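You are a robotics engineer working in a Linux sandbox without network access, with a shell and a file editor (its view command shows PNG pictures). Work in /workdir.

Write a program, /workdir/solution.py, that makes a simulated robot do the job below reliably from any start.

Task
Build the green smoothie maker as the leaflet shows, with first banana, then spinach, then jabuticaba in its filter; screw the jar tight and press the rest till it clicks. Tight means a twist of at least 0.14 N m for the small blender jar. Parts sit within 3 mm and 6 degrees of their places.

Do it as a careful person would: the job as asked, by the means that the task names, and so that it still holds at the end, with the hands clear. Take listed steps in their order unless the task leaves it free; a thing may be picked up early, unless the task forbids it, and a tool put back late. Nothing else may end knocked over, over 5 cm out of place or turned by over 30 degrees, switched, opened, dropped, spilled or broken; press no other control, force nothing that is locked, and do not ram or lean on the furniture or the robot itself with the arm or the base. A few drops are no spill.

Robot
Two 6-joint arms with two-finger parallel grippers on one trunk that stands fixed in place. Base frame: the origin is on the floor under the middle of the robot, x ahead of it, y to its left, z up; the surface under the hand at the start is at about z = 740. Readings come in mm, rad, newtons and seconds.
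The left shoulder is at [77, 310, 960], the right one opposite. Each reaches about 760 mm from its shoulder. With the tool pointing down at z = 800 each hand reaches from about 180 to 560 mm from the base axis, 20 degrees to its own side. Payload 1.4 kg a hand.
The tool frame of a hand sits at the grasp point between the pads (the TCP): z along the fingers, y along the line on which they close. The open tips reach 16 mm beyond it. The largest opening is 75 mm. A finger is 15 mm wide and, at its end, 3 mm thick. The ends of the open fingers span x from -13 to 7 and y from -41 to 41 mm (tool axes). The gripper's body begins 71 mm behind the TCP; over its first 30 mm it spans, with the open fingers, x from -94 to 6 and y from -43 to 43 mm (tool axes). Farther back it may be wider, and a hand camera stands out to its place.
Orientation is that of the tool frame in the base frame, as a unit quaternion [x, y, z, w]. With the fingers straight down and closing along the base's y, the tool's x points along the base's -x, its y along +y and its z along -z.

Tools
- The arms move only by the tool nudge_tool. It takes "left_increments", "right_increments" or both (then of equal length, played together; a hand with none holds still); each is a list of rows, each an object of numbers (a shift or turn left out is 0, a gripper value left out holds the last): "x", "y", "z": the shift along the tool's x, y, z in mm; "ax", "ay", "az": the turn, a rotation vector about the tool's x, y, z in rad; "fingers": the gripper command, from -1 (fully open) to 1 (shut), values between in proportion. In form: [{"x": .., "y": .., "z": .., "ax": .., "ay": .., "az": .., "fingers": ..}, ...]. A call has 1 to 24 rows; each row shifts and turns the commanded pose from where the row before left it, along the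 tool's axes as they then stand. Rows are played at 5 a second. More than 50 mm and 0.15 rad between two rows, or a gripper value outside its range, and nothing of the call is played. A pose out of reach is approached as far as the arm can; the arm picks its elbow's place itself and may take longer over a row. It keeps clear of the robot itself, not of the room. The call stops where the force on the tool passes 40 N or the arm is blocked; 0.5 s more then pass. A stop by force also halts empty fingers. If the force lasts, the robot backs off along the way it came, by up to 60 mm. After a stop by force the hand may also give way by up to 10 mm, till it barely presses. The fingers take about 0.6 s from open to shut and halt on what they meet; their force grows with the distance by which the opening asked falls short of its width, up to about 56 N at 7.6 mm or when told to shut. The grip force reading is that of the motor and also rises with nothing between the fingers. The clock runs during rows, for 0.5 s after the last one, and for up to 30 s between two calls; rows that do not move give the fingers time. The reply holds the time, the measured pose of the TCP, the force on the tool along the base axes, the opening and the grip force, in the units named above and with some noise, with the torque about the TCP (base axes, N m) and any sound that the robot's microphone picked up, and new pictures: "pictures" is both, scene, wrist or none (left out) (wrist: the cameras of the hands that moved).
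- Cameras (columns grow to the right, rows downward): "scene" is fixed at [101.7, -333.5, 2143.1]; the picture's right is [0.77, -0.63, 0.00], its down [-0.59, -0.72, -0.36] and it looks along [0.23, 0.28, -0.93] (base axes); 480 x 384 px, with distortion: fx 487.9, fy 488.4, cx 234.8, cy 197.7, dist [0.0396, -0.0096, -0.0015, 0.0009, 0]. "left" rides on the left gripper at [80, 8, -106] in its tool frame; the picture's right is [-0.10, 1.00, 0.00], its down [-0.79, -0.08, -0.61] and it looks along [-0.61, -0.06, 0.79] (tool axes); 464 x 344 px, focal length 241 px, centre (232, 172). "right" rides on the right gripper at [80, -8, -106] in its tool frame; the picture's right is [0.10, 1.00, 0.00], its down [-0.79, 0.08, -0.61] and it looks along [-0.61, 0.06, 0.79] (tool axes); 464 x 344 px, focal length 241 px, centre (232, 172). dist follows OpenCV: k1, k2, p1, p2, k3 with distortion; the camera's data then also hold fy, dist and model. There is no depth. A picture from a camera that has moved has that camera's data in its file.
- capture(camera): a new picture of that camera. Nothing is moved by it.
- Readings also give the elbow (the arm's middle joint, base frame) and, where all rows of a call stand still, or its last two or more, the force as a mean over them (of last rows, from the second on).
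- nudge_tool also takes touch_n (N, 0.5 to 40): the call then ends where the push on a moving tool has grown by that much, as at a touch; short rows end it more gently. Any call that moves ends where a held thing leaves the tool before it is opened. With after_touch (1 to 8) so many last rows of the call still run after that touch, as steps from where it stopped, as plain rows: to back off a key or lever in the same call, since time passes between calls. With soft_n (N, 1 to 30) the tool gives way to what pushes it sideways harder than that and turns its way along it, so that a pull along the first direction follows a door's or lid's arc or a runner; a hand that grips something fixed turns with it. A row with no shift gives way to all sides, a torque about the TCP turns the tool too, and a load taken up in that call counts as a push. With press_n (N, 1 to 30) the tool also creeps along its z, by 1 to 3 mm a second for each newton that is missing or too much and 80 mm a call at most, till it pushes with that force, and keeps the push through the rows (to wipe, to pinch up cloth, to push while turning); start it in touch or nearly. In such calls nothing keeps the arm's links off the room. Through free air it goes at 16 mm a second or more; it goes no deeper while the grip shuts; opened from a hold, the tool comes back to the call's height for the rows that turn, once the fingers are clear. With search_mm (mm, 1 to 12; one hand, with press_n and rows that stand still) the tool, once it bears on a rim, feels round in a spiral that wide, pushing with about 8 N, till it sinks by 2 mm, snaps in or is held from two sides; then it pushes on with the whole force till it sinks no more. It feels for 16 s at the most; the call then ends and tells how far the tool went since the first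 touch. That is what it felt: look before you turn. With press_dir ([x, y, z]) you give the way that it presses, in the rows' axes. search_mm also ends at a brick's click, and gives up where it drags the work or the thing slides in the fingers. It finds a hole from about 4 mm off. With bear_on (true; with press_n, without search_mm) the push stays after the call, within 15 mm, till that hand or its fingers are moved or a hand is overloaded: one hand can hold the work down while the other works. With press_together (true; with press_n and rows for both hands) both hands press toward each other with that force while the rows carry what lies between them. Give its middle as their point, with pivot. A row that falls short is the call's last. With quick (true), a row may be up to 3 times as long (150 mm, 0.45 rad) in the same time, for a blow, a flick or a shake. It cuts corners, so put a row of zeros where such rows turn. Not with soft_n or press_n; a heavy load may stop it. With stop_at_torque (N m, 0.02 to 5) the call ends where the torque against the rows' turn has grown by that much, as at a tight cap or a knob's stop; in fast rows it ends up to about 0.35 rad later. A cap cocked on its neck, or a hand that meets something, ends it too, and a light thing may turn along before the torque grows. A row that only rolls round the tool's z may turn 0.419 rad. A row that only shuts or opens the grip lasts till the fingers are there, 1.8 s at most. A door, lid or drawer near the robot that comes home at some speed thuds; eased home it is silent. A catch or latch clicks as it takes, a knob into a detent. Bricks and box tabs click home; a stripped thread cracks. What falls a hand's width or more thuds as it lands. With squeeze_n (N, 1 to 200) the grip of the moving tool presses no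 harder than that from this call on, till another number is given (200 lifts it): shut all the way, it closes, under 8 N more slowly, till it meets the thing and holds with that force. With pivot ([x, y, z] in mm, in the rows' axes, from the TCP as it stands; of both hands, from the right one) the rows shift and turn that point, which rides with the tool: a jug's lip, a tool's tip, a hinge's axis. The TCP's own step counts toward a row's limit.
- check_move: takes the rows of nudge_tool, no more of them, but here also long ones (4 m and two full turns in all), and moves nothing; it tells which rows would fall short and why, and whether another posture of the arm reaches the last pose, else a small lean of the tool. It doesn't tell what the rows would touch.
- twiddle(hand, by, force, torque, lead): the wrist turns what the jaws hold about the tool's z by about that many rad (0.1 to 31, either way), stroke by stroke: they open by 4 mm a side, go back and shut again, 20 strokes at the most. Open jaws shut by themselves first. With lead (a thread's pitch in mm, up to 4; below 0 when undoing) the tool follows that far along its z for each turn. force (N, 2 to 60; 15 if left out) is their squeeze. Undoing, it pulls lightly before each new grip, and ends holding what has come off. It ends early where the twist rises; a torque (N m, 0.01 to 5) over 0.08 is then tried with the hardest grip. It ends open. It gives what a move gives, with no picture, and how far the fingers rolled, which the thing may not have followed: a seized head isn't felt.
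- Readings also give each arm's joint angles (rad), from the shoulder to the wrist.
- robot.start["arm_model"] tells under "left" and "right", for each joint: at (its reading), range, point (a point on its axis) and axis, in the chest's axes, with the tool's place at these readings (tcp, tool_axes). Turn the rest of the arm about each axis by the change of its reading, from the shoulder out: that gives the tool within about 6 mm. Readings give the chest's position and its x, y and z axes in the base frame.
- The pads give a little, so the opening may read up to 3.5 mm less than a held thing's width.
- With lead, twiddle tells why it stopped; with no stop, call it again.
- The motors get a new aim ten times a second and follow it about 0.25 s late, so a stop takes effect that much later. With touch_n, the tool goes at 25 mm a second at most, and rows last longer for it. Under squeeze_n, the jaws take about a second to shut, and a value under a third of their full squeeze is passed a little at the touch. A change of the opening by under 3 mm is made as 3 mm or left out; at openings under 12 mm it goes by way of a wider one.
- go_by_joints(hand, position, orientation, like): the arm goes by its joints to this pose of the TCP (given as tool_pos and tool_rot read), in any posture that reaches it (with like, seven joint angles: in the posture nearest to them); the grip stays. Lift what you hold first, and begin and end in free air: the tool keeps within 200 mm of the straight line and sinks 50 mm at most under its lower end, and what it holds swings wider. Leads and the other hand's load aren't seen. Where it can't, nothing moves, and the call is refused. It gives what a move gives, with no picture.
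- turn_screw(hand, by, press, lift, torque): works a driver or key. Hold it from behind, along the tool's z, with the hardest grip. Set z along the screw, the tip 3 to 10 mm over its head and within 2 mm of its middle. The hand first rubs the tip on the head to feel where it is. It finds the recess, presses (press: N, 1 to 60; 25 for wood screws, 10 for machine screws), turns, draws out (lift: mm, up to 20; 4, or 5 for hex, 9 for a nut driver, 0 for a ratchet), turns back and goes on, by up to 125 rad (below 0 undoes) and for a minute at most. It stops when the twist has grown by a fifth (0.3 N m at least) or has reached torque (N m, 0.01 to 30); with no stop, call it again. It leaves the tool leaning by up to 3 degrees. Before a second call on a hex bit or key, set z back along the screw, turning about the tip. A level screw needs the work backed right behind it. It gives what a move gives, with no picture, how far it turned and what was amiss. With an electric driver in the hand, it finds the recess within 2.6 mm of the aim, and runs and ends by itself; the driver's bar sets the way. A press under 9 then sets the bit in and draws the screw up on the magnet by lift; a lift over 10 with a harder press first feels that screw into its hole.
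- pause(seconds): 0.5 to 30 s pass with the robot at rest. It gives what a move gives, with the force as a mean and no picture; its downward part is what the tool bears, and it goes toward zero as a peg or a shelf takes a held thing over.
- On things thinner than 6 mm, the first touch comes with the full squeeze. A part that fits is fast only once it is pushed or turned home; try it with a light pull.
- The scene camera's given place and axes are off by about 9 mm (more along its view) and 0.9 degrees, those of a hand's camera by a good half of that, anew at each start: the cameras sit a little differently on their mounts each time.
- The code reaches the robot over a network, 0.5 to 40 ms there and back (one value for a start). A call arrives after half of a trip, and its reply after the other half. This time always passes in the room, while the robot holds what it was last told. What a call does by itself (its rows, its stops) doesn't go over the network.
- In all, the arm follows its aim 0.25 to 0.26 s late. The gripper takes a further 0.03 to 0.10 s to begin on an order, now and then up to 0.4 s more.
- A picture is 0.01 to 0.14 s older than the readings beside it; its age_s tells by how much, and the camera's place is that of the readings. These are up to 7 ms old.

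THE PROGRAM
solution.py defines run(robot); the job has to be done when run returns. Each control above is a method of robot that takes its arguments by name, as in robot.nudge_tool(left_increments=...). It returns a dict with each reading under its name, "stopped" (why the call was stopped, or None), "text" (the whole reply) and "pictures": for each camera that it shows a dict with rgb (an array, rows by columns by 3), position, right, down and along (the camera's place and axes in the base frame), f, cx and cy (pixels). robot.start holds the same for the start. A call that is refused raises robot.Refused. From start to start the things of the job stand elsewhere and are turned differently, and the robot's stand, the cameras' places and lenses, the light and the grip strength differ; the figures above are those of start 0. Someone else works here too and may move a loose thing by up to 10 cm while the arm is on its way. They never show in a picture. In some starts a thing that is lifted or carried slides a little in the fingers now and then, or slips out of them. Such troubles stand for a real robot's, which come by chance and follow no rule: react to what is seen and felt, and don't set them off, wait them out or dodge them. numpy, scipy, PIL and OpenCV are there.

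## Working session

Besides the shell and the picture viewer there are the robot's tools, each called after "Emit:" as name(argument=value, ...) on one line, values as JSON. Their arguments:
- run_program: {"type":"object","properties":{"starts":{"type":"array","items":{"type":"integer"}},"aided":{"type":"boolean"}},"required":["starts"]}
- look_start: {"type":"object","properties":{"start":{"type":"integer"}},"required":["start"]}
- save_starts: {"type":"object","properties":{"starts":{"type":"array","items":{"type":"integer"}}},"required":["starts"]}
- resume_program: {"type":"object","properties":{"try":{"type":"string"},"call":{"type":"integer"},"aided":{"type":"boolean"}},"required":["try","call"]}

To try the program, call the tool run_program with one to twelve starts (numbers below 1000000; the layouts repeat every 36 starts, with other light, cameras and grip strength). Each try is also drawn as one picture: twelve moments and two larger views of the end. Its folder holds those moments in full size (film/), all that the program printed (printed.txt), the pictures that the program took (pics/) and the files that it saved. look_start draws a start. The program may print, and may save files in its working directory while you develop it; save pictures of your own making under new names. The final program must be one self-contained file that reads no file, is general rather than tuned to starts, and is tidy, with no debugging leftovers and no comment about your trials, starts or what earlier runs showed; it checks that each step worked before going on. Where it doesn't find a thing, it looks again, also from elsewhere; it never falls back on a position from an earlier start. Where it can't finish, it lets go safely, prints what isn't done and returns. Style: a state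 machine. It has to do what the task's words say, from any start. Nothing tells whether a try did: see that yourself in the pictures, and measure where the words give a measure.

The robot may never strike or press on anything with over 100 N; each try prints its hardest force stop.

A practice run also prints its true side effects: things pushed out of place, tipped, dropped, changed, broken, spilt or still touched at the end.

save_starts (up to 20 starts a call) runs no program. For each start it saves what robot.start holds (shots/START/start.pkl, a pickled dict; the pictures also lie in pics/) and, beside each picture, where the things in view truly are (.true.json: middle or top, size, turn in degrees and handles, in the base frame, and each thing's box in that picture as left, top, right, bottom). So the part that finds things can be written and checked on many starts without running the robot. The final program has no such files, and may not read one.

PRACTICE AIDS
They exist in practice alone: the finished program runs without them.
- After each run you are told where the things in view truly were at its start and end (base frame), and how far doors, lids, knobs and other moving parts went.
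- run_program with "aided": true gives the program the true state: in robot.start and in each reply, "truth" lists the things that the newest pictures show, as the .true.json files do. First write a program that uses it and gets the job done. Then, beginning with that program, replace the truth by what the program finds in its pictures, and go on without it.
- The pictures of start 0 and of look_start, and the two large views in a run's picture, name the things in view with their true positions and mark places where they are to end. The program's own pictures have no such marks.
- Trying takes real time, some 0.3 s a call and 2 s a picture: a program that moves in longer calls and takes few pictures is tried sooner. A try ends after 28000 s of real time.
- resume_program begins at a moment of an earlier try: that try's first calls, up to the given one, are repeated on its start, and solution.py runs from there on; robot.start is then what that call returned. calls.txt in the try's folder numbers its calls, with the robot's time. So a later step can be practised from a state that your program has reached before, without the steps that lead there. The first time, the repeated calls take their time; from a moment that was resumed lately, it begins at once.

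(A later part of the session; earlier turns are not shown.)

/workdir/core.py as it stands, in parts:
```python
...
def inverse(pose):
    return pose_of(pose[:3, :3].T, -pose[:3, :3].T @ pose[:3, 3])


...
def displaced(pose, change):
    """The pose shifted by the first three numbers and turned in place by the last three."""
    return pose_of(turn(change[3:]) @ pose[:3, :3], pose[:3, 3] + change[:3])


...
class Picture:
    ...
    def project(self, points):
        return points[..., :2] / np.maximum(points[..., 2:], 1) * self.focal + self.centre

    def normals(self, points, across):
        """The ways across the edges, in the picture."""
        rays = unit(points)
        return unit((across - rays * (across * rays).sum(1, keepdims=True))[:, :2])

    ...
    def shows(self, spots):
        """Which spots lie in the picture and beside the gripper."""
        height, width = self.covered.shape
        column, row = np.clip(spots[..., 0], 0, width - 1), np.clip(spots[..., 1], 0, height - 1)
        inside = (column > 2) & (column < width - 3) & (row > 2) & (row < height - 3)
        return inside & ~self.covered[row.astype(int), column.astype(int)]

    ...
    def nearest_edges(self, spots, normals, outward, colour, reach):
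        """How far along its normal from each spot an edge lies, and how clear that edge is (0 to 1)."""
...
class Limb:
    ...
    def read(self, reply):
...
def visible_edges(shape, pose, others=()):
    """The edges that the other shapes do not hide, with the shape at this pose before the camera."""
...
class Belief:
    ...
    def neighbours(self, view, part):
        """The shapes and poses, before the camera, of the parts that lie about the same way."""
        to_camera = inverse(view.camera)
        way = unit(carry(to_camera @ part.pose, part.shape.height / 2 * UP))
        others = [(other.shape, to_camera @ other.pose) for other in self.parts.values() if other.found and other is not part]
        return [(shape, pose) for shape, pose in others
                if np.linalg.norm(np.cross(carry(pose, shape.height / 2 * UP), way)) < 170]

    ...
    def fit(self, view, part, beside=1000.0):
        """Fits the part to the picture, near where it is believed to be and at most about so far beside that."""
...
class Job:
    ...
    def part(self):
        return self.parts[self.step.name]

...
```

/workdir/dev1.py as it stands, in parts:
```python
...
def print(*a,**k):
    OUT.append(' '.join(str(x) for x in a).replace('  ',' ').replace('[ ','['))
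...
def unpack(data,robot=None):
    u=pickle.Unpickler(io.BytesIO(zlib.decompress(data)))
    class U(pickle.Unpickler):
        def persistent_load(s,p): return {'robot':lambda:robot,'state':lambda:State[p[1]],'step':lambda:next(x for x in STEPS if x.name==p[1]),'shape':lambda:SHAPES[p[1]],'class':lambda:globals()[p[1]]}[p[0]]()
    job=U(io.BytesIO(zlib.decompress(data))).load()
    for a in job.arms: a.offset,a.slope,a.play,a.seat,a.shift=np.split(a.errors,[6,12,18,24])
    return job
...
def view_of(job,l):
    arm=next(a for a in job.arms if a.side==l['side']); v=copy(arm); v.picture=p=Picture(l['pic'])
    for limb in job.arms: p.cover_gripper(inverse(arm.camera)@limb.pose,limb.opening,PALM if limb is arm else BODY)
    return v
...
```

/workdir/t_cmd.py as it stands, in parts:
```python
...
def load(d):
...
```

```bash
cd /workdir && sed -n 396,462p runs/043_start12/log.txt | cut -c1-200; cat show3.py
```

```text
 look178 #644 r: -jar 0.17 -filt 0.00 bana 0.67
  banana est [-0.2 -0.6 152. ] tilt 0.6 | err [1.8 -2.2 1. ] true tilt 0 yaw -66
== RELEASE banana #644 t1023 try0
  #645 t1026 r f [-0.4 -0.3 -0.4] w 41.9 gf 0.2 | heard: thud
== CHECK banana #646 t1028 try0
 look179 #647 l: dark0.13
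== ADVANCE banana #647 t1028 try0
== LOCATE spinach #647 t1028 try0
 look180 #648 l: base 0.58 coll 0.72
 look181 #651 r: jabu 0.65 spin 0.62
== GRASP spinach #651 t1034 try0
  grip swing 0.00 pitch 24 aside 0 place swing -0.00
  spinach est [342.1 -324.  750.1] tilt 0.0 | err [-4.9 1.  0.6] true tilt 0 yaw -90
 look182 #654 r: spin 0.61
 look183 #656 r: spin 0.58
 look184 #658 r: spin 0.62
  settle [-1.2 -0.5 0. ] -> [0.4 -0.2 0.1] 2
  #661 t1049 r {'squeeze_n': 3.5} f [0.3 -0.5 0.7] w 27.7 gf 4.4 | 
 look185 #664 r: spin 0.66(2)
  in hand [7.4 -0.3 24.4] axis [-23.2  0.3 -52.4]
  spinach est [341.6 -325.2 787.3] tilt 1.1 | err [-4.4 0.8 0.8] true tilt 2 yaw -90
== CARRY spinach #664 t1052 try0
 look186 #665 l: base 0.65 coll 0.70
 look187 #669 l: base 0.60 coll 0.70 jar 0.46 filt 0.42 spin 0.56(2)
 look188 #670 r: -jar 0.19 -filt 0.00 spin 0.74
  spinach est [-3.5 -1. 205. ] tilt 24.0 | err [1.5 -2.6 0.4] true tilt 24 yaw -51
== INSERT spinach #671 t1067 try0
 look189 #672 l: base 0.63 coll 0.70 jar 0.43 filt 0.42
 look190 #673 r: -jar 0.20 -filt 0.00 spin 0.51
  spinach est [-0.2 -0.9 170.1] tilt 20.0 | err [1.7 -3.6 0.5] true tilt 19 yaw -51
 look191 #675 l: base 0.63 coll 0.71 jar 0.42 filt 0.45
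 look192 #676 r: -jar 0.22 -filt 0.00 spin 0.41
  spinach est [-0.3 -0.5 161.9] tilt 19.1 | err [1.6 -3.2 0.4] true tilt 19 yaw -51
== RELEASE spinach #676 t1072 try0
== CHECK spinach #679 t1077 try0
 look193 #680 l: dark0.22
== ADVANCE spinach #680 t1077 try0
== LOCATE jabuticaba #680 t1077 try0
 look194 #681 l: base 0.62 coll 0.71
 look195 #685 r: jabu 0.58(2)
== GRASP jabuticaba #685 t1087 try0
  grip swing 0.00 pitch 24 aside 0 place swing -0.00
  jabuticaba est [342.7 -409.5 750.3] tilt 0.0 | err [-4.3 0.5 0.7] true tilt 0 yaw -90
 look196 #688 r: jabu 0.65
 look197 #690 r: jabu 0.60
 look198 #692 r: jabu 0.59
  settle [-0.2 -0.6 1.9] -> [0.1 -0.5 -0.8] 1
  #694 t1100 r {'squeeze_n': 3.5} f [-0.1 0. -0.1] w 25.7 gf 5.0 | 
 look199 #697 r: jabu 0.71(2)
  in hand [5.7 -0.4 23. ] axis [-22.8  0.3 -52.6]
  jabuticaba est [344.1 -410.2 787.1] tilt 1.1 | err [-4.9 0.8 1.5] true tilt 1 yaw -90
== CARRY jabuticaba #697 t1103 try0
 look200 #698 l: base 0.66 coll 0.74
 look201 #702 l: base 0.62 coll 0.74 jar 0.53 filt 0.43
 look202 #703 r: -jar 0.18 -filt 0.00 jabu 0.68
  jabuticaba est [0.7  1. 203.3] tilt 24.7 | err [2.7 -2.6 1.7] true tilt 24 yaw -36
== INSERT jabuticaba #704 t1119 try0
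 look203 #705 l: base 0.62 coll 0.72 jar 0.49 filt 0.45
 look204 #706 r: -jar 0.21 -filt 0.00 jabu 0.64
  jabuticaba est [-0.1 -0.4 170.2] tilt 20.3 | err [2.8 -3.1 1.6] true tilt 19 yaw -35
 look205 #708 l: base 0.63 coll 0.73 jar 0.45 filt 0.40
 look206 #709 r: -jar 0.19 -filt 0.00 jabu 0.58
  jabuticaba est [0.5 -0. 158.3] tilt 18.9 | err [3.5 -2.7 1.6] true tilt 18 yaw -35
== RELEASE jabuticaba #709 t1124 try0
== CHECK jabuticaba #711 t1133 try0
 look207 #712 l: dark0.00
 look208 #713 l: base 0.61 coll 0.63 jar 0.41 -filt 0.00 -jabu 0.03
# show3.py RUN i,j,k names [crop] : looks with the belief (before and after sighting) drawn on them
import sys,pickle,glob,cv2,numpy as np
exec(open('core.py').read()+open('dev1.py').read())
run=glob.glob('runs/%s*'%sys.argv[1])[0]; L=pickle.load(open(run+'/looks.pkl','rb')); ims=[]
crop=[int(v) for v in sys.argv[4].split(',')] if len(sys.argv)>4 else (0,0,464,344)
for i in map(int,sys.argv[2].split(',')):
    l=L[i]; job=unpack(l['job']); v=view_of(job,l); sc=640/(crop[2]-crop[0])
    im=cv2.rotate((255*(l['pic']['rgb'][:,:,::-1]/255.)**.65).astype(np.uint8),cv2.ROTATE_180)[crop[1]:crop[3],crop[0]:crop[2]]
    im=cv2.resize(im,None,fx=sc,fy=sc,interpolation=cv2.INTER_CUBIC)
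    for n in [n for n in sys.argv[3].split(',') if n]:
        part=job.parts[n]
        for col in ((0,0,255),(0,255,0)):
            pts=visible_edges(part.shape,inverse(v.camera)@part.pose,job.belief.neighbours(v,part))[0]; u=v.picture.project(pts); u=u[v.picture.shows(u)]
            for q in (np.array([463,343])-u-crop[:2]+.5)*sc-.5: cv2.circle(im,tuple(q.round().astype(int)),1,col,-1) if col[1] else cv2.circle(im,tuple(q.round().astype(int)),0,col,-1)
            if col[2]: job.belief.sight(v,part,0)
    cv2.putText(im,'%d %s'%(i,l['side']),(5,20),0,.7,(0,255,255),2); ims.append(im)
n=min(len(ims),2)
while len(ims)%n: ims.append(ims[0]*0)
cv2.imwrite('v.png',np.vstack([np.hstack(ims[i:i+n]) for i in range(0,len(ims),n)]))
```

```bash
cd /workdir && cat src/b_shapes.py; cat src/c_vision.py
```

```text
# ---------------------------------------------------------------- the parts

class Shape:
    """A round part. Each of its profiles runs anticlockwise through corners (radius, height above the foot)."""

    def __init__(self, colour, rests_at, *profiles, housing=(), bulk=(), rubber=False):
        self.colour, self.rests_at, self.rubber = colour, rests_at, rubber
        corners = np.vstack(profiles).astype(float)
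        self.radius, self.height = corners.max(0)
        self.pivot = min(self.radius, self.height / 2)      # the height on its axis by which it is lined up
        self.bulk = bulk or [(self.radius, self.height)]
        following = np.concatenate([np.roll(ring, -1) for ring in
                                    np.split(np.arange(len(corners)), np.cumsum([len(p) for p in profiles])[:-1])])
        sides = corners[following] - corners
        normals = unit(sides[:, ::-1] * (1, -1))
        earlier = normals[np.argsort(following)]
        rims, walls = [], []
        for corner, side, before, after in zip(corners, sides, earlier, normals):
            if corner[0] > 0 and before[0] * after[1] > before[1] * after[0]:
                angles = np.linspace(0, 2 * np.pi, int(max(48, 1.7 * corner[0])), endpoint=False)
                rims += [(*corner, *before, *after, angle) for angle in angles]
            if after[0] > 0.1:
                count = int(np.clip(np.linalg.norm(side) / 2.5, 1, 30))
                walls += [(*(corner + side * (k + 0.5) / count), *after) for k in range(count)]
        rims, self.walls = np.array(rims), np.array(walls)
        self.rims, self.before, self.after = (spun(rims[:, k:k + 2], rims[:, 6]) for k in (0, 2, 4))
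        core = np.abs(corners - 0.3 * (normals + earlier) * (corners[:, :1] > 0))
        self.own = np.c_[core, core[following]]
        self.skin = np.vstack([self.own[:0 if colour == "glass" else None]] + [(*a, *b) for a, b in zip(housing, housing[1:])])

    def edges(self, eye):
        """Points on the edges as seen from eye, the way across each edge, and whether that way leads outward."""
        faces = sum((((eye - self.rims) * normals).sum(1) > 0).astype(int) for normals in (self.before, self.after))
        kept = (faces == 1) | (faces == 2) & ((self.before * self.after).sum(1) < 0.5)
        rims = self.rims[kept]
        across = unit(np.cross(np.cross(UP, rims), eye - rims))
        across *= np.sign((across * (self.before + self.after)[kept]).sum(1) + 1e-9)[:, None]
        radius, z, out, up = self.walls.T
        graze = (radius - up * (eye[2] - z) / out) / np.hypot(*eye[:2])
        walls, graze = np.tile(self.walls[abs(graze) < 1], (2, 1)), np.arccos(graze[abs(graze) < 1])
        angles = bearing(eye) + np.r_[graze, -graze]
        return (np.vstack([rims, spun(walls[:, :2], angles)]), np.vstack([across, spun(walls[:, 2:], angles)]),
                np.r_[faces[kept] == 1, np.ones(len(walls), bool)])


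def spun(flat, angles):
    return np.c_[flat[:, 0] * np.cos(angles), flat[:, 0] * np.sin(angles), flat[:, 1]]


def ball(radius):
    angles = np.linspace(0, np.pi, 13)
    return np.round(radius * np.c_[np.sin(angles), 1 - np.cos(angles)], 3)


def rod(colour, radius, start, end):
    """A cylinder between two points (radius, height) beside a part's axis: its shape and its pose on the part."""
    out, up = np.subtract(end, start)
    length = np.hypot(out, up)
    return (Shape(colour, 0, [(0, 0), (radius, 0), (radius, length), (0, length)]),
            pose_of(turn([0, np.arctan2(out, up), 0]), (start[0], 0, start[1])))


def hidden_by(faces, pose, points):
    """Which points, in a camera's frame, lie behind these cone faces of a part that stands at pose."""
    starts, eye = carry(inverse(pose), points), inverse(pose)[:3, 3]
    rays = eye - starts
    r0, z0, r1, z1 = faces.T[:, :, None]
    rise = z1 - z0 + 1e-3
    radius, growth = r0 + (r1 - r0) * (starts[:, 2] - z0) / rise, (r1 - r0) * rays[:, 2] / rise
    a = (rays[:, :2] ** 2).sum(1) - growth ** 2
    b = (rays[:, :2] * starts[:, :2]).sum(1) - radius * growth
    room = b ** 2 - a * ((starts[:, :2] ** 2).sum(1) - radius ** 2)
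    cuts = (np.sqrt(np.abs(room)) * np.array([-1, 1])[:, None, None] - b) / (a + 1e-9)
    along = (starts[:, 2] + cuts * rays[:, 2] - z0) / rise
    return ((room > 0) & (cuts > 0) & (cuts < 1) & (along >= 0) & (along <= 1)).any((0, 1))


SHAPES = {
    "base": Shape("black", DECK_Z, [(50.4, 0.4), (54.6, 0), (54.5, 14), (53.2, 14), (50.4, 11)],
                  housing=[(66, -92), (66, -22), (57, -2), (0, -2)], bulk=[(55, 14), (82, -5)]),
    "clutch": Shape("orange", BOARD_Z, [(0, 0), (13, 0), (13, 11), (12.2, 17), (0, 17)]),
    "pad": Shape("blue", RIB_Z, [(18.6, 0), (49.9, 0), (49.9, 6), (18.6, 6)], rubber=True),
    "collar": Shape("black", BOARD_Z, [(16.7, 0), (47.4, 0), (49.3, 2), (49.3, 42), (42.7, 42), (40.7, 40), (40.7, 16), (16.7, 16)]),
    "impeller": Shape("metal", BOARD_Z, [(0, 0), (39.7, 0), (39.7, 4), (7, 4), (7, 22), (0, 22)]),
    "gasket": Shape("red", RIB_Z, [(31.6, 0), (39, 0), (40.1, 1.2), (40.1, 4), (31.6, 4)], rubber=True),
    "jar": Shape("glass", BOARD_Z, [(0, 0), (35.5, 0), (39, 3.5), (38.5, 25), (51, 150), (0, 150)], bulk=[(51, 150), (90, 132)]),
    "filter": Shape("white", BOARD_Z, [(16, 0), (30.4, 0), (30.4, 16.7), (16, 16.7)],
                    [(16, 125), (21, 125), (21, 139), (18.5, 139), (16, 136.3)]),
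    "banana": Shape("yellow", BOARD_Z, [(0, 0), (12, 0), (13.9, 2), (13.9, 38), (12, 40), (0, 40)]),
    "spinach": Shape("green", BOARD_Z + 2, ball(14.45)),
    "jabuticaba": Shape("purple", BOARD_Z + 2, ball(13.35)),
    "lid": Shape("black", BOARD_Z, [(17, 0), (43.7, 0), (47.8, 3.8), (47.8, 8), (52.7, 8), (52.7, 13), (23.9, 13), (23.9, 27), (18.2, 27), (17, 26)]),
    "cap": Shape("white", BOARD_Z, [(0, 0), (13.4, 0), (16.8, 1.7), (16.8, 12.2), (20.9, 12.2), (20.9, 26.3), (19.2, 28), (0, 28)]),
}

KNOB = [rod("bare", 12.7, (63, -45.5), (76, -45.5))]
HANDLE = [rod("white", 6.3, *ends) for ends in (((50, 134.5), (72, 133)), ((79, 124), (79, 82)), ((43, 63), (72, 75)))]


# ---------------------------------------------------------------- pictures

# One finger's outline as its camera sees it: tool x, distance from the gripping face, tool z.
FINGER = np.array([(-47.1, 1.4, -38), (-31.7, 0.8, -18), (-14.5, -0.2, 2), (-2.8, -0.3, 14.5), (6.9, 0, 15.2),
                   (7.5, 2.3, 15), (7.9, 4.7, 0), (7.9, 6.9, -12), (8.3, 10.5, -22), (8.4, 18, -40)])
FINGER_ROOT = np.array([(8, 28, -66), (8, -2, -66), (-70, -2, -66)])
PALM = np.array([(8, -70, -57), (8, 70, -57), (8, 70, -100), (8, -70, -100)])
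BODY = np.array(list(product((8, -80), (-45, 45), (-66, -170))))

# Weights on log(red / green), log(blue / green) and log(brightness): a clear border of the colour is a step of 1.
HUES = {"black": (0, 0, -2.5), "blue": (-2, 2, 0), "red": (2.5, 0, 0), "orange": (2, -2, 0), "yellow": (-5, -7, 0),
        "green": (-3, -2, -0.5), "purple": (2.5, 2.5, -0.5), "white": (-7, 7, 0), "glass": (-9, 9, 0), "bare": (2.5, 0, 0)}

# The ranges of the same three values within each colour, the first two counted from the grey of the gripper.
TINTS = {"black": ((-0.35, 0.15), (-0.25, 0.25), (0, 4.45)), "blue": ((-0.8, -0.2), (0.25, 0.9), (0, 6)),
         "red": ((0.6, 1.3), (-0.35, 0.25), (0, 6)), "orange": ((0.3, 0.7), (-1.1, -0.4), (0, 6)),
         "yellow": ((-0.08, 0.22), (-0.6, -0.22), (4.2, 6)), "green": ((-0.5, -0.13), (-0.8, -0.3), (0, 4.6)),
         "purple": ((0.13, 0.45), (0, 0.35), (0, 4.5)), "white": ((-0.2, 0.12), (-0.17, 0.25), (4.3, 6)),
         "metal": ((-0.2, 0.12), (-0.17, 0.25), (4.2, 6)), "glass": ((-0.15, 0.1), (-0.22, 0.1), (4.5, 6))}


def sample(image, spots):
    spots = spots.astype(np.float32)
    return cv2.remap(image, spots[..., 0], spots[..., 1], cv2.INTER_LINEAR, borderMode=cv2.BORDER_REPLICATE)


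def blurred(image, width):
    return cv2.GaussianBlur(image, (0, 0), width)


def gradient(image):
    return [cv2.Sobel(image, cv2.CV_32F, 1 - k, k) / 8 for k in (0, 1)]


def peak_offsets(steps, strength, score):
    """Per row, where the strength peaks at the best-scored step, between the steps."""
    rows, best = np.arange(len(score)), score[:, 1:-1].argmax(1) + 1
    before, at, after = (strength[rows, best + k] for k in (-1, 0, 1))
    between = np.clip(0.5 * (before - after) / np.minimum(before - 2 * at + after, -1e-6), -0.5, 0.5)
    return steps[best] + between * (steps[1] - steps[0]), best


class Picture:
    """A hand camera's picture, prepared for finding edges. Points are given in the camera's frame."""

    def __init__(self, data):
        self.focal, self.centre = data["f"], np.array([data["cx"], data["cy"]])
        axes = Rotation.from_matrix(np.array([data["right"], data["down"], data["along"]]).T).as_matrix()
        self.given_pose = pose_of(axes, data["position"])
        self.rgb = blurred(data["rgb"].astype(np.float32), 0.6)
        self.rgb *= 120 / np.percentile(self.rgb[:200].mean(2), 70)
        logs = np.log(blurred(self.rgb, 0.7) + 8)
        self.logs = np.dstack([logs[..., 0] - logs[..., 1], logs[..., 2] - logs[..., 1], logs.max(2)])
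        self.covered = np.zeros(self.rgb.shape[:2], bool)
        self.fields = {}

    def project(self, points):
        return points[..., :2] / np.maximum(points[..., 2:], 1) * self.focal + self.centre

    def normals(self, points, across):
        """The ways across the edges, in the picture."""
        rays = unit(points)
        return unit((across - rays * (across * rays).sum(1, keepdims=True))[:, :2])

    def slopes(self, points, normals, about=0):
        """How each point's picture moves along its normal with a shift, and with a turn about a point."""
        push = np.c_[normals, -(normals * points[:, :2]).sum(1) / points[:, 2]] * self.focal / points[:, 2:]
        return np.c_[push, np.cross(points - about, push)]

    def shows(self, spots):
        """Which spots lie in the picture and beside the gripper."""
        height, width = self.covered.shape
        column, row = np.clip(spots[..., 0], 0, width - 1), np.clip(spots[..., 1], 0, height - 1)
        inside = (column > 2) & (column < width - 3) & (row > 2) & (row < height - 3)
        return inside & ~self.covered[row.astype(int), column.astype(int)]

    def cover_gripper(self, pose, opening, body):
        """Leaves out what a gripper at this pose before the camera hides."""
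        mask = np.zeros(self.covered.shape, np.uint8)
        pieces = [body]
        for sign in (1, -1):
            for piece in (FINGER[1:8], np.vstack([FINGER[[0, 1, 7, 8, 9]], FINGER_ROOT])):
                pieces.append((piece + (0, opening / 2, 0)) * (1, sign, 1))
        for piece in pieces:
            corners = carry(pose, piece)
            if corners[:, 2].min() > 15:
                cv2.fillConvexPoly(mask, cv2.convexHull(self.project(corners).round().astype(np.int32)), 1)
        self.covered |= cv2.dilate(mask, np.ones((7, 7), np.uint8)) > 0

    def hue(self, colour):
        return self.logs @ np.float32(HUES[colour])

    def tinted(self, points, colour):
        """The share of the points that have about this colour, among those that the picture shows."""
        spots = self.project(points)
        grey = np.median(self.logs[-22:, 180:290], (0, 1)) * (1, 1, 0)
        values, (low, high) = sample(self.logs, spots[None])[0] - grey, np.transpose(TINTS[colour])
        shown = self.shows(spots)
        return ((values > low - 0.04) & (values < high + 0.04)).all(1)[shown].sum() / max(shown.sum(), 1)

    def darkening(self, earlier, points):
        """By what share the blue light from these points has dropped since an earlier picture from the same place."""
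        drop = np.log((earlier.rgb[..., 2] + 8) / (self.rgb[..., 2] + 8))
        return sample(drop, self.project(points)[None]).mean() - np.median(drop[:200])

    def field(self, colour):
        """Per pixel, the way out of the colour; without a colour, the way across any edge, at twice its angle."""
        if colour not in self.fields:
            if colour:
                field = -3.2 * np.dstack(gradient(blurred(self.hue(colour), 0.7)))
            else:
                right, down = gradient(np.sqrt(self.rgb + 4))
                field = np.dstack([(right ** 2 - down ** 2).sum(2), 2 * (right * down).sum(2)]) / 0.15
            field = field / np.sqrt(0.25 + (field ** 2).sum(2, keepdims=True))
            self.fields[colour] = blurred(field * ~self.covered[..., None], 0.9)
        return self.fields[colour]

    def match(self, spots, normals, outward, colour):
        """How well edges with these normals lie at each set of spots, from 0 to about 1."""
        doubled = np.c_[normals[:, 0] ** 2 - normals[:, 1] ** 2, 2 * normals[:, 0] * normals[:, 1]]
        shown = self.shows(spots)
        total = 0.5 * ((sample(self.field(None), spots) * doubled).sum(2) * shown).sum(1)
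        if outward.any():
            along = (sample(self.field(colour), spots[:, outward]) * normals[outward]).sum(2)
            total += (along * shown[:, outward]).sum(1)
        weights = 0.5 + outward
        return total / (0.7 * shown @ weights + 0.3 * weights.sum())

    def nearest_edges(self, spots, normals, outward, colour, reach):
        """How far along its normal from each spot an edge lies, and how clear that edge is (0 to 1)."""
        steps = np.arange(-reach - 0.5, reach + 0.6, 0.5)
        beside = np.c_[-normals[:, 1], normals[:, 0]][:, None]

        def step_in(image, span):
            return sum(sign * sample(image, spots[:, None] + k * beside + normals[:, None] * (steps[:, None] - sign * span))
                       for k in (-1, 0, 1) for sign in (1, -1)) / 3

        strength = np.linalg.norm(step_in(self.rgb, 0.6), axis=-1) / 12
        level = sample(self.rgb, spots[:, None] + normals[:, None] * steps[:, None]).mean(2)
        clear = np.clip((strength * np.sqrt(120 / (level + 10)) - 0.25) / 0.6, 0, 1)
        score = np.tanh(strength / 1.5)
        if outward.any():
            fall = step_in(self.hue(colour), 2.5 if colour == "glass" else 1.5)[outward]
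            if colour == "glass":
                strength[outward], clear[outward], score[outward] = fall, 1, 1
            least = 0.6 if colour == "white" else 0
            clear[outward] *= np.clip((fall - 0.15) / 0.35, least, 1)
            score[outward] *= np.maximum(np.tanh(fall), least)
        clear *= (strength >= np.roll(strength, 1, 1)) & (strength > np.roll(strength, -1, 1))
        offsets, best = peak_offsets(steps, strength, score * (clear > 0) * np.exp(-0.5 * (steps / (0.7 * reach)) ** 2))
        return offsets, clear[np.arange(len(best)), best]


def fit_mount(pictures, mount, opening):
    """Where the camera truly sits on the tool, from the open fingers' outlines."""
    share = (np.arange(7)[:, None, None] + 0.5) / 7
    along = np.tile(np.diff(FINGER, axis=0), (7, 1))
    points = (FINGER[:-1] + share * np.diff(FINGER, axis=0)).reshape(-1, 3) + (0, opening / 2, 0)
    points = carry(inverse(mount), np.vstack([points, points * (1, -1, 1)]))
    along = np.vstack([along, -along * (1, -1, 1)]) @ mount[:3, :3]
    lens, light = pictures[0], np.mean([np.sqrt(p.rgb.mean(2) + 4) for p in pictures], 0)
    normals = lens.normals(points, np.cross(along, points))
    shifts = np.array(list(product(np.arange(-15, 15.1, 1.5), repeat=3)))
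    spots = lens.project(points + shifts[:, None])
    steps = sample(light, spots + 2 * normals) - sample(light, spots - 2 * normals)
    error = np.r_[shifts[np.minimum(steps, 2.5).sum(1).argmax()], 0, 0, 0]
    prior = np.diag(1 / np.r_[[4.0] * 3, [0.008] * 3] ** 2)
    for reach in (4, 3, 3, 2, 2, 1.5):
        moved = carry(pose_of(turn(error[3:]), error[:3]), points)
        normals, steps = lens.normals(moved, np.cross(along, moved)), np.arange(-reach - 0.5, reach + 0.6, 0.5)
        line = lens.project(moved)[:, None] + normals[:, None] * steps[:, None]
        strength = sample(light, line + 0.5 * normals[:, None]) - sample(light, line - 0.5 * normals[:, None])
        offsets, _ = peak_offsets(steps, strength, strength)
        weights = (strength.max(1) > 0.25) / (1 + (4 * offsets / reach) ** 2)
        slopes = lens.slopes(moved, normals)
        weighted = slopes.T * weights / 0.5
        error += np.linalg.solve(weighted @ slopes + prior, weighted @ offsets - prior @ error)
    return mount @ inverse(pose_of(turn(error[3:]), error[:3]))
```

```bash
cd /workdir && python3 show3.py 043_start12 206,208,213,214,229,230,231,245 jabuticaba,lid 2>&1 | tail -3; python3 - <<'E'
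import pickle,numpy as np
C=pickle.load(open('/workdir/runs/043_start12/calls.pkl','rb'))
for c in C:
    if 706<=c[0]<=712:
        o=c[3]; print(c[0],c[1],{k:(len(v) if 'incr' in k else v) for k,v in c[2].items()},o.get('t'),o.get('right_tool_pos'),o.get('right_grip_width'),o.get('right_gripper_force'),o.get('right_ft_force'))
        if c[0]==710: print(c[2])
E
```

```text
706 capture {'camera': 'right'} None None None None None
707 nudge_tool {'right_increments': 12} 1124.0 [536.0, 29.4, 1011.3] 25.7 5.0 [1.0, -0.2, 1.4]
708 capture {'camera': 'left'} None None None None None
709 capture {'camera': 'right'} None None None None None
710 nudge_tool {'right_increments': 3} 1130.6 [536.1, 29.3, 1011.2] 26.7 0.0 [-0.4, 0.0, 0.2]
{'right_increments': [{'fingers': -0.08533333333333348}, {}, {}]}
711 nudge_tool {'right_increments': 11} 1133.4 [534.7, 27.2, 1035.6] 26.7 0.0 [0.8, 0.0, -1.0]
712 capture {'camera': 'left'} None None None None None
```

View /workdir/v.png

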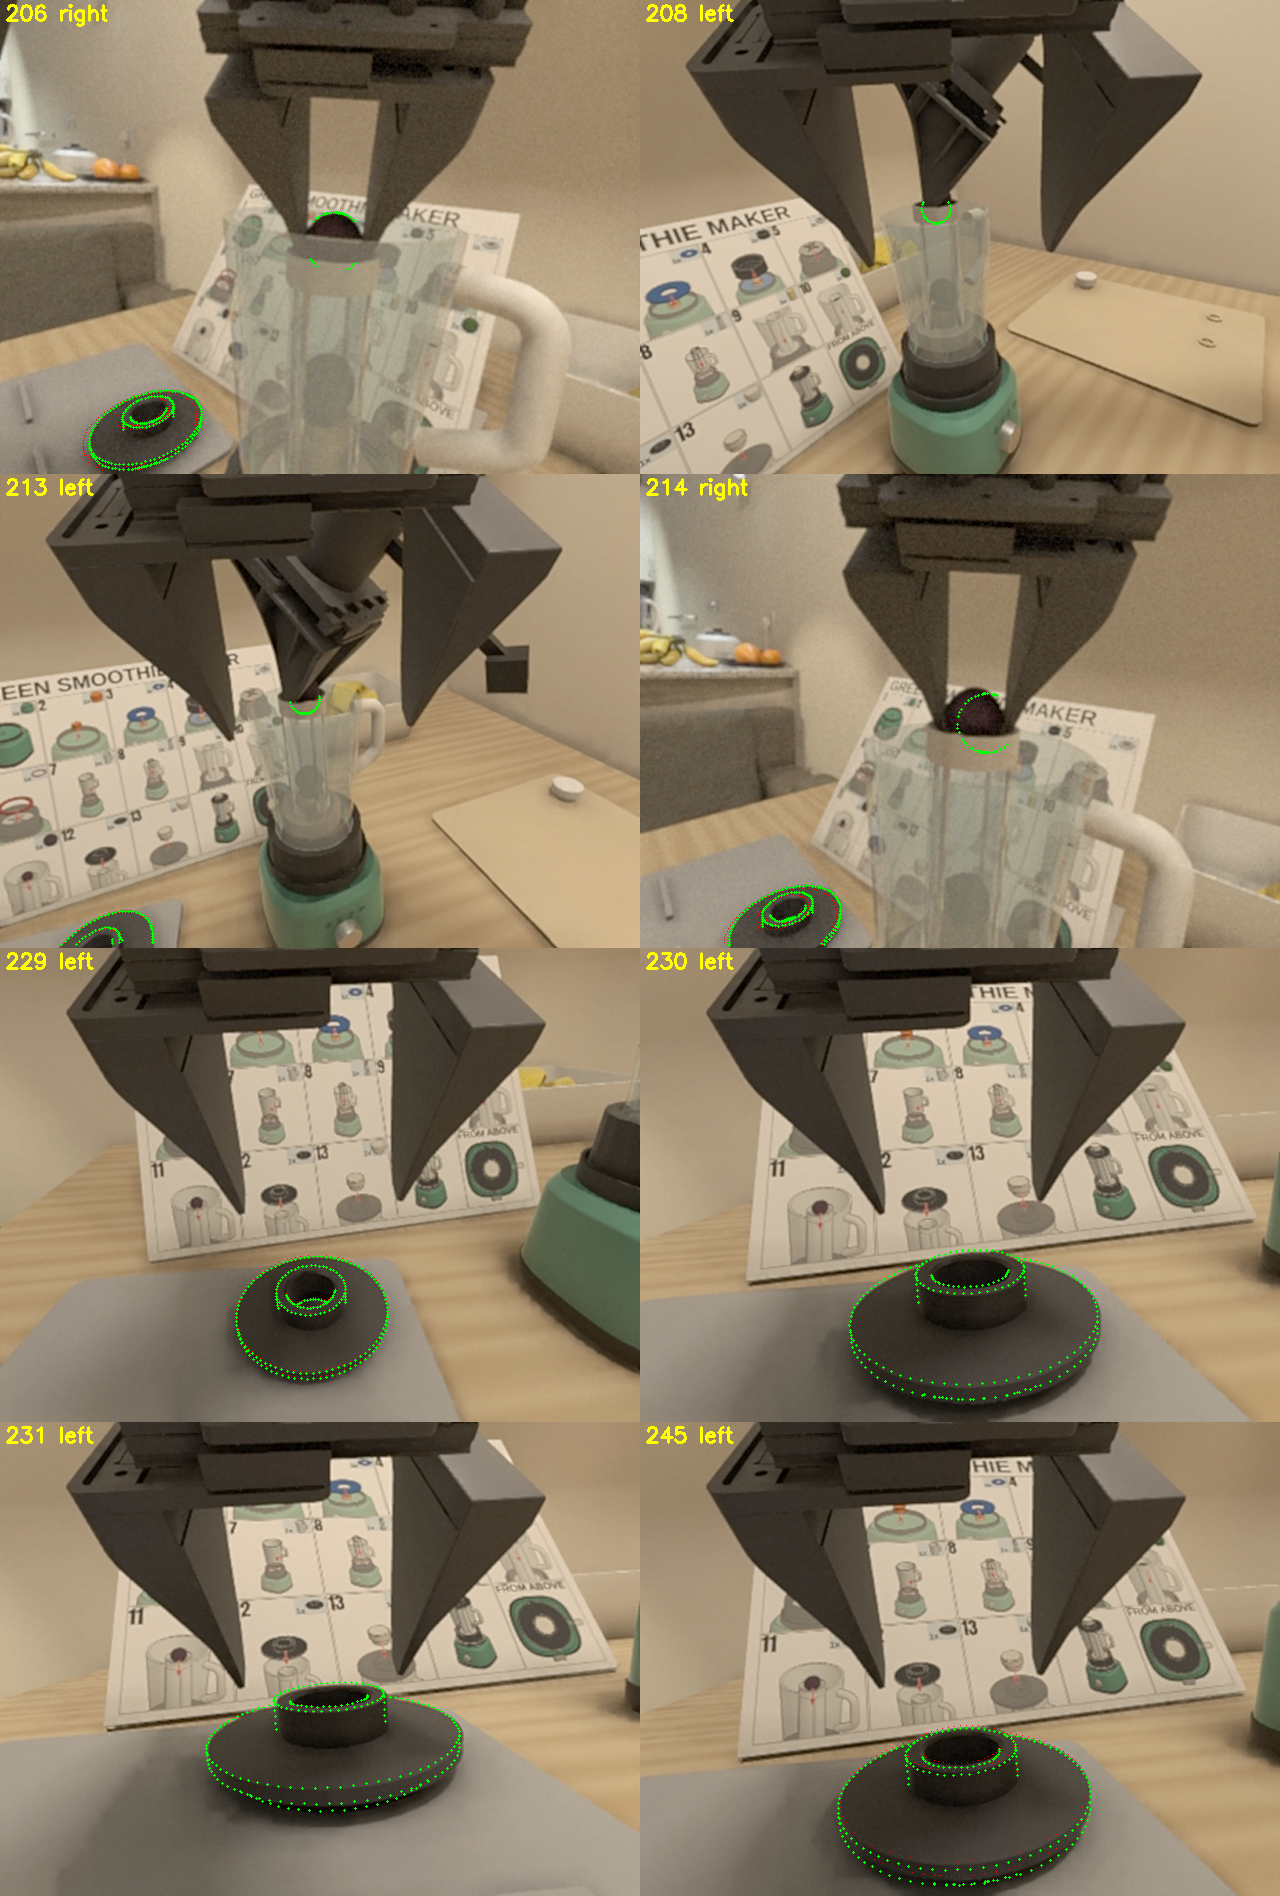

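```bash
cd /workdir && cat > shares.py <<'E'
import sys,glob,re,collections,numpy as np
S=collections.defaultdict(list)
for pat in sys.argv[1:]:
  for f in sorted(glob.glob('runs/%s*/log.txt'%pat)):
    st=None
    for l in open(f):
        if l.startswith('=='): st=l.split()[1:3]; k=0
        elif l.startswith(' look') and st[0] in('GRASP','LOCATE') :
            k+=1
            for m in re.finditer(r'(-?)([a-z]{3,4}) (\d\.\d\d)(?:/(\d\.\d\d))?',l):
                if m[2]==st[1][:4]: S[st[1],st[0],k if st[0]=='GRASP' else 0].append(max(float(m[3]),float(m[4] or 0)))
for k in sorted(S): print(k,' '.join('%.0f'%(100*v) for v in sorted(S[k])))
E
python3 shares.py 040 041 042 043
```

```text
('banana', 'GRASP', 1) 51 53 56 59 59 61 62 63 64 66
('banana', 'GRASP', 2) 56 56 57 61 61 62 63 64 68 70
('banana', 'GRASP', 3) 57 58 60 61 64 65 66 68 74 76
('banana', 'GRASP', 4) 67 72 75 75 75 76 79 80 81 82
('banana', 'LOCATE', 0) 38 54 56 65 70 75 79 80 83 85
('cap', 'GRASP', 1) 0 62 63 66 69 72 73 75 76
('cap', 'GRASP', 2) 7 48 56 59 60 62 63 64 66
('cap', 'GRASP', 3) 36 40 41 43 44 47 48 50
('cap', 'GRASP', 4) 36 37 39 41 45 45 45 46
('cap', 'LOCATE', 0) 57 60 63 70 72 75 76 77 79
('clutch', 'GRASP', 1) 56 57 58 58 59 59 59 60 61 62 62 63 65 66
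('clutch', 'GRASP', 2) 49 52 54 55 57 58 59 59 60 61 61 63 66 67
('clutch', 'GRASP', 3) 49 55 56 56 57 59 60 60 61 61 65 66 67 68
('clutch', 'GRASP', 4) 61 62 63 63 63 64 68 69 69 69 70 71 72 73
('clutch', 'LOCATE', 0) 64 65 67 69 69 70 70 70 71 72 72 72 73 75
('collar', 'GRASP', 1) 55 56 57 57 59 61 61 61 62 63 63 64 64 67
('collar', 'GRASP', 2) 53 55 59 60 60 61 62 62 62 63 64 66 69 73
('collar', 'GRASP', 3) 61 61 61 62 63 64 68 68 68 69 69 72 73 77
('collar', 'GRASP', 4) 67 71 72 73 74 77 78 78 79 79 79 80 80 82
('collar', 'LOCATE', 0) 71 71 72 73 73 74 75 75 77 78 78 81 82 84
('filter', 'GRASP', 1) 48 49 54 59 60 61 65 66 68 73
('filter', 'GRASP', 2) 37 45 49 50 50 54 56 57 61 64
('filter', 'GRASP', 3) 20 23 43 45 46 46 50 51 52 54
('filter', 'GRASP', 4) 28 31 32 34 42 42 43 49 52 56
('filter', 'LOCATE', 0) 48 54 57 57 60 60 60 61 62 65
('gasket', 'GRASP', 1) 59 61 66 67 69 69 72 72 72 74 75
('gasket', 'GRASP', 2) 61 62 64 64 66 68 69 70 72 73 76
('gasket', 'GRASP', 3) 60 63 63 64 67 67 68 69 69 71 74
('gasket', 'GRASP', 4) 67 68 68 69 72 75 76 76 76 80 81
('gasket', 'LOCATE', 0) 57 57 59 62 64 64 66 66 67 68 74
('impeller', 'GRASP', 1) 0 40 42 44 45 47 49 52 55 56 57 61
('impeller', 'GRASP', 2) 11 38 38 40 41 41 42 43 48 51 52 53
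('impeller', 'GRASP', 3) 28 29 36 38 38 38 42 45 45 46 46
('impeller', 'GRASP', 4) 54 58 59 59 60 60 62 62 63 65 69
('impeller', 'LOCATE', 0) 0 0 0 37 42 45 47 48 48 48 50 51 51 51 53
('jabuticaba', 'GRASP', 1) 59 63 64 65 65 65 65 66 69
('jabuticaba', 'GRASP', 2) 60 61 62 65 67 69 69 69 70
('jabuticaba', 'GRASP', 3) 57 59 61 63 63 66 67 67 67
('jabuticaba', 'GRASP', 4) 68 69 70 71 71 71 74 75 76
('jabuticaba', 'LOCATE', 0) 45 50 58 61 64 65 69 76 80
('jar', 'GRASP', 1) 34 36 47 47 53 57 57 63 70 71
('jar', 'GRASP', 2) 24 29 32 32 34 35 39 40 42 58
('jar', 'GRASP', 3) 36 40 40 44 47 52 54 54 59 69
('jar', 'GRASP', 4) 26 47 48 49 50 51 53 54 55 58
('jar', 'LOCATE', 0) 37 37 38 38 39 39 40 40 40 44
('lid', 'GRASP', 1) 5 33 35 36 38 40 41 60 62 64 68 72 75
('lid', 'GRASP', 2) 9 31 31 32 33 35 39 46 47 64 65 67 73
('lid', 'GRASP', 3) 59 65 65 66 69 69 71 72 72
('lid', 'GRASP', 4) 70 72 73 73 75 76 77 77 77
('lid', 'LOCATE', 0) 64 65 66 67 67 68 68 69 70 72 73 73 74
('pad', 'GRASP', 1) 59 59 61 61 62 62 62 63 63 63 63 63 64 65
('pad', 'GRASP', 2) 59 59 59 60 60 61 62 63 64 64 64 64 65 68
('pad', 'GRASP', 3) 55 57 58 58 58 58 60 60 61 61 61 62 62 66
('pad', 'GRASP', 4) 67 68 69 70 70 70 71 72 72 72 72 74 75 75
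('pad', 'LOCATE', 0) 62 63 63 65 66 66 68 68 68 69 69 69 70 70
('spinach', 'GRASP', 1) 59 59 59 59 60 60 61 62 62
('spinach', 'GRASP', 2) 56 58 58 58 61 65 65 65 69
('spinach', 'GRASP', 3) 57 61 61 61 62 63 66 67 71
('spinach', 'GRASP', 4) 65 66 75 75 79 80 81 83 90
('spinach', 'LOCATE', 0) 53 60 62 62 63 64 64 66 76
```

```bash
cd /workdir && sed -n 255,314p runs/043_start10/log.txt | cut -c1-210
```

```text
== RELEASE jar #314 t469 try0
== CHECK jar #318 t476 try0
 look117 #319 l: base 0.59 coll 0.61 jar 0.37
 look118 #320 r: jar 0.45
  jar est [-0.1 -1.6 34.9] tilt 0.9 | err [2. -1.2 -0.1] true tilt 0 yaw -110
== SCREW jar #320 t476 try0
 look119 #321 l: base 0.59 coll 0.64
  settle [-2.9 -2.  4. ] -> [1.1 -0.5 1.1] 9
  #334 t500 r {'squeeze_n': 7} f [-0.1 0.1 -0.1] w 4.0 gf 8.4 | 
  #335 t501 r {'squeeze_n': 200} f [0.5 0.6 -0.2] w 3.4 gf 53.0 |  tw0.05
 look120 #341 l:
  stroke 60 pitch 58 rim 49.1 screwed 59 handle -175 twist 0.00 true: jar -169.0 tilt 0 35.0 coll -121.0 6.0 base -117.0
  settle [-1.6 -2.4 5.2] -> [-0.7 0. -0.3] 9
  #354 t539 r {'squeeze_n': 7} f [-0.4 -0.3 0.8] w 4.2 gf 7.8 | 
  #355 t540 r {'squeeze_n': 200} f [-1.7 0.1 0.2] w 3.4 gf 52.5 |  tw0.04
 look121 #361 l:
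  stroke 60 pitch 58 rim 50.1 screwed 118 handle 126 twist 0.00 true: jar 136.0 tilt 0 34.0 coll -120.0 6.0 base -117.0
  settle [-2.9 -4.  6.1] -> [-0.6 0.4 -1.2] 2
  #367 t567 r {'squeeze_n': 7} f [-1.8 0.2 -0.4] w 4.3 gf 8.1 | 
  #368 t568 r {'squeeze_n': 200} f [-1.8 0. -0.2] w 3.8 gf 53.0 |  tw-0.00
 look122 #374 l:
  stroke 60 pitch 58 rim 48.3 screwed 177 handle 67 twist 0.00 true: jar 80.0 tilt 0 33.0 coll -119.0 6.0 base -117.0
  settle [-3.3 -0.8 3.8] -> [-0. -0.5 0.3] 5
  #383 t601 r {'squeeze_n': 7} f [-0.5 -0.3 0.5] w 4.5 gf 8.4 | 
  #384 t602 r {'squeeze_n': 200} f [0.9 0.7 0. ] w 3.9 gf 53.3 |  tw0.03
 look123 #390 l:
  stroke 60 pitch 56 rim 46.9 screwed 237 handle 8 twist 0.00 true: jar 23.0 tilt 0 32.0 coll -120.0 6.0 base -117.0
screw: the right arm cannot reach [594. -49. 1025.]
== RECOVER jar #397 t633 try1
 look124 #400 l: base 0.66 coll 0.82
== SCREW jar #400 t637 try1
 look125 #401 l: base 0.66 coll 0.84
 look126 #402 l:
 look127 #403 r: base 0.67 coll 0.86
  bearing jar near 8 -> 26 true 23.0
  settle [-1.1 -2.2 9. ] -> [-0.1 0.6 0.1] 6
  #412 t654 r {'squeeze_n': 7} f [-0.6 -1. -0.9] w 3.9 gf 8.2 | 
  #413 t655 r {'squeeze_n': 200} f [-0.3 1.3 0.2] w 3.1 gf 52.6 |  tw0.13
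 look128 #419 l:
  stroke 31 pitch 56 rim 47.2 screwed 267 handle -4 twist 0.00 true: jar -7.0 tilt 0 32.0 coll -119.0 6.0 base -117.0
  settle [-1.6 -2.  4.2] -> [0. 0.9 1. ] 3
  #426 t681 r {'squeeze_n': 7} f [-0.4 -0.2 0.3] w 4.0 gf 7.6 | 
  #427 t682 r {'squeeze_n': 200} f [0.9 -0.2 -0.1] w 3.4 gf 53.2 |  tw0.08
 look129 #433 l:
  stroke 31 pitch 56 rim 48.0 screwed 297 handle -34 twist 0.00 true: jar -34.0 tilt 0 31.0 coll -119.0 6.0 base -117.0
== TIGHTEN jar #433 t694 try1
 look130 #438 l: base 0.71 coll 0.72
 look131 #441 l: base 0.74 coll 0.84
 look132 #443 l: base 0.71 coll 0.89
  settle [-2.8 -2.7 7.5] -> [-0.6 -1.1 1.3] 11
  #459 t741 r {'squeeze_n': 7} f [0.5 1.5 0.8] w 3.4 gf 7.5 | 
  #460 t742 r {'squeeze_n': 200} f [0.4 0. 0.6] w 2.9 gf 53.2 |  tw0.12 tw0.14 tw0.14 tw-0.04 tw0.10 tw0.12 tw-0.01 tw0.11 tw0.11 tw0.09 tw-0.00 tw0.10 tw0.11 tw0.06
 look133 #479 l:
  stroke 60 pitch 56 rim 46.8 screwed 356 handle -93 twist 0.10 true: jar -94.0 tilt 0 31.0 coll -120.0 6.0 base -117.0
  settle [-3.2 -3. -3.6] -> [0.7 0.6 -2.3] 4
  #487 t796 r {'squeeze_n': 7} f [0.6 0.8 -0.3] w 3.8 gf 18.1 | 
  #488 t798 r {'squeeze_n': 200} f [-0.8 0.4 0. ] w 3.8 gf 18.4 |  tw0.10 tw0.22 tw0.18 tw0.18 tw0.32 tw0.30 tw0.80
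 look134 #500 l:
  stroke 60 pitch 56 rim 47.9 screwed 382 handle -119 twist 0.51 true: jar -115.0 tilt 0 30.0 coll -124.0 6.0 base -117.0
== ADVANCE jar #503 t828 try1
```

```bash
cd /workdir && cat > show4.py <<'E'
# show4.py RUN i,j name [crop] : the weights of the edge points after the fit (green good, red bad; big = outward)
import sys,pickle,glob,cv2,numpy as np
exec(open('core.py').read()+open('dev1.py').read())
run=glob.glob('runs/%s*'%sys.argv[1])[0]; L=pickle.load(open(run+'/looks.pkl','rb')); ims=[]
crop=[int(v) for v in sys.argv[4].split(',')] if len(sys.argv)>4 else (0,0,464,344)
for i in map(int,sys.argv[2].split(',')):
    l=L[i]; job=unpack(l['job']); v=view_of(job,l); sc=700/(crop[2]-crop[0]); B=job.belief; part=job.parts[sys.argv[3]]; P=v.picture
    im=cv2.rotate((255*(l['pic']['rgb'][:,:,::-1]/255.)**.65).astype(np.uint8),cv2.ROTATE_180)[crop[1]:crop[3],crop[0]:crop[2]]
    im=cv2.resize(im,None,fx=sc,fy=sc,interpolation=cv2.INTER_CUBIC)
    s=B.fit(v,part); place=displaced(inverse(v.camera)@part.pose,s.change)
    pts,ac,out=visible_edges(part.shape,place,B.neighbours(v,part)); ok=P.shows(P.project(pts)); pts,ac,out=pts[ok],ac[ok],out[ok]
    off,clear=P.nearest_edges(P.project(pts),P.normals(pts,ac),out,part.shape.colour,1.5); w=clear/(1+(off/.675)**2)**2
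    print(i,'share %.2f outward %d %.2f clear %.2f |off| %.2f inner %d %.2f'%(s.share,out.sum(),w[out].mean() if out.any() else 0,clear[out].mean() if out.any() else 0,np.abs(off[out]).mean() if out.any() else 0,(~out).sum(),w[~out].mean()))
    for q,o,ww in zip((np.array([463,343])-P.project(pts)-crop[:2]+.5)*sc-.5,out,w): cv2.circle(im,tuple(q.round().astype(int)),2 if o else 1,(0,int(255*ww),int(255*(1-ww))),-1)
    cv2.putText(im,'%d %s'%(i,l['side']),(5,20),0,.7,(0,255,255),2); ims.append(im)
n=min(len(ims),2)
while len(ims)%n: ims.append(ims[0]*0)
cv2.imwrite('v.png',np.vstack([np.hstack(ims[i:i+n]) for i in range(0,len(ims),n)]))
E
python3 show4.py 043_start12 230,231 lid 120,160,360,330; grep -A4 "^== GRASP lid" runs/04[0-3]*/log.txt | grep look | cut -c1-80
```

```text
runs/040_start1/log.txt- look334 #933 l: lid 0.68
runs/040_start1/log.txt- look335 #935 l: lid 0.39
runs/040_start2/log.txt- look232 #744 l: lid 0.41(2)
runs/040_start2/log.txt- look233 #746 l: lid 0.46
runs/040_start5/log.txt- look255 #748 l: lid 0.62(2)
runs/040_start5/log.txt- look256 #750 l: lid 0.47
runs/043_start10/log.txt- look210 #703 l: lid 0.64
runs/043_start10/log.txt- look211 #705 l: lid 0.73
runs/043_start11/log.txt- look221 #709 l: lid 0.75
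runs/043_start11/log.txt- look222 #711 l: lid 0.58/0.64
runs/043_start12/log.txt- look230 #766 l: -lid 0.33
runs/043_start12/log.txt- look231 #768 l: -lid 0.31
runs/043_start12/log.txt- look235 #778 l: -lid 0.35
runs/043_start12/log.txt- look236 #780 l: -lid 0.35
runs/043_start12/log.txt- look240 #790 l: -lid 0.36
runs/043_start12/log.txt- look241 #792 l: -lid 0.31
runs/043_start12/log.txt- look245 #802 l: lid 0.40(3)
runs/043_start12/log.txt- look246 #804 l: -lid 0.33
runs/043_start13/log.txt- look203 #633 l: lid 0.60
runs/043_start13/log.txt- look204 #635 l: lid 0.65
runs/043_start14/log.txt- look220 #789 l: -lid 0.00/0.05
runs/043_start14/log.txt- look225 #801 l: lid 0.38(2)
runs/043_start14/log.txt- look226 #803 l: lid 0.67
runs/043_start15/log.txt- look205 #687 l: lid 0.72(2)
runs/043_start15/log.txt- look206 #689 l: -lid 0.32
```

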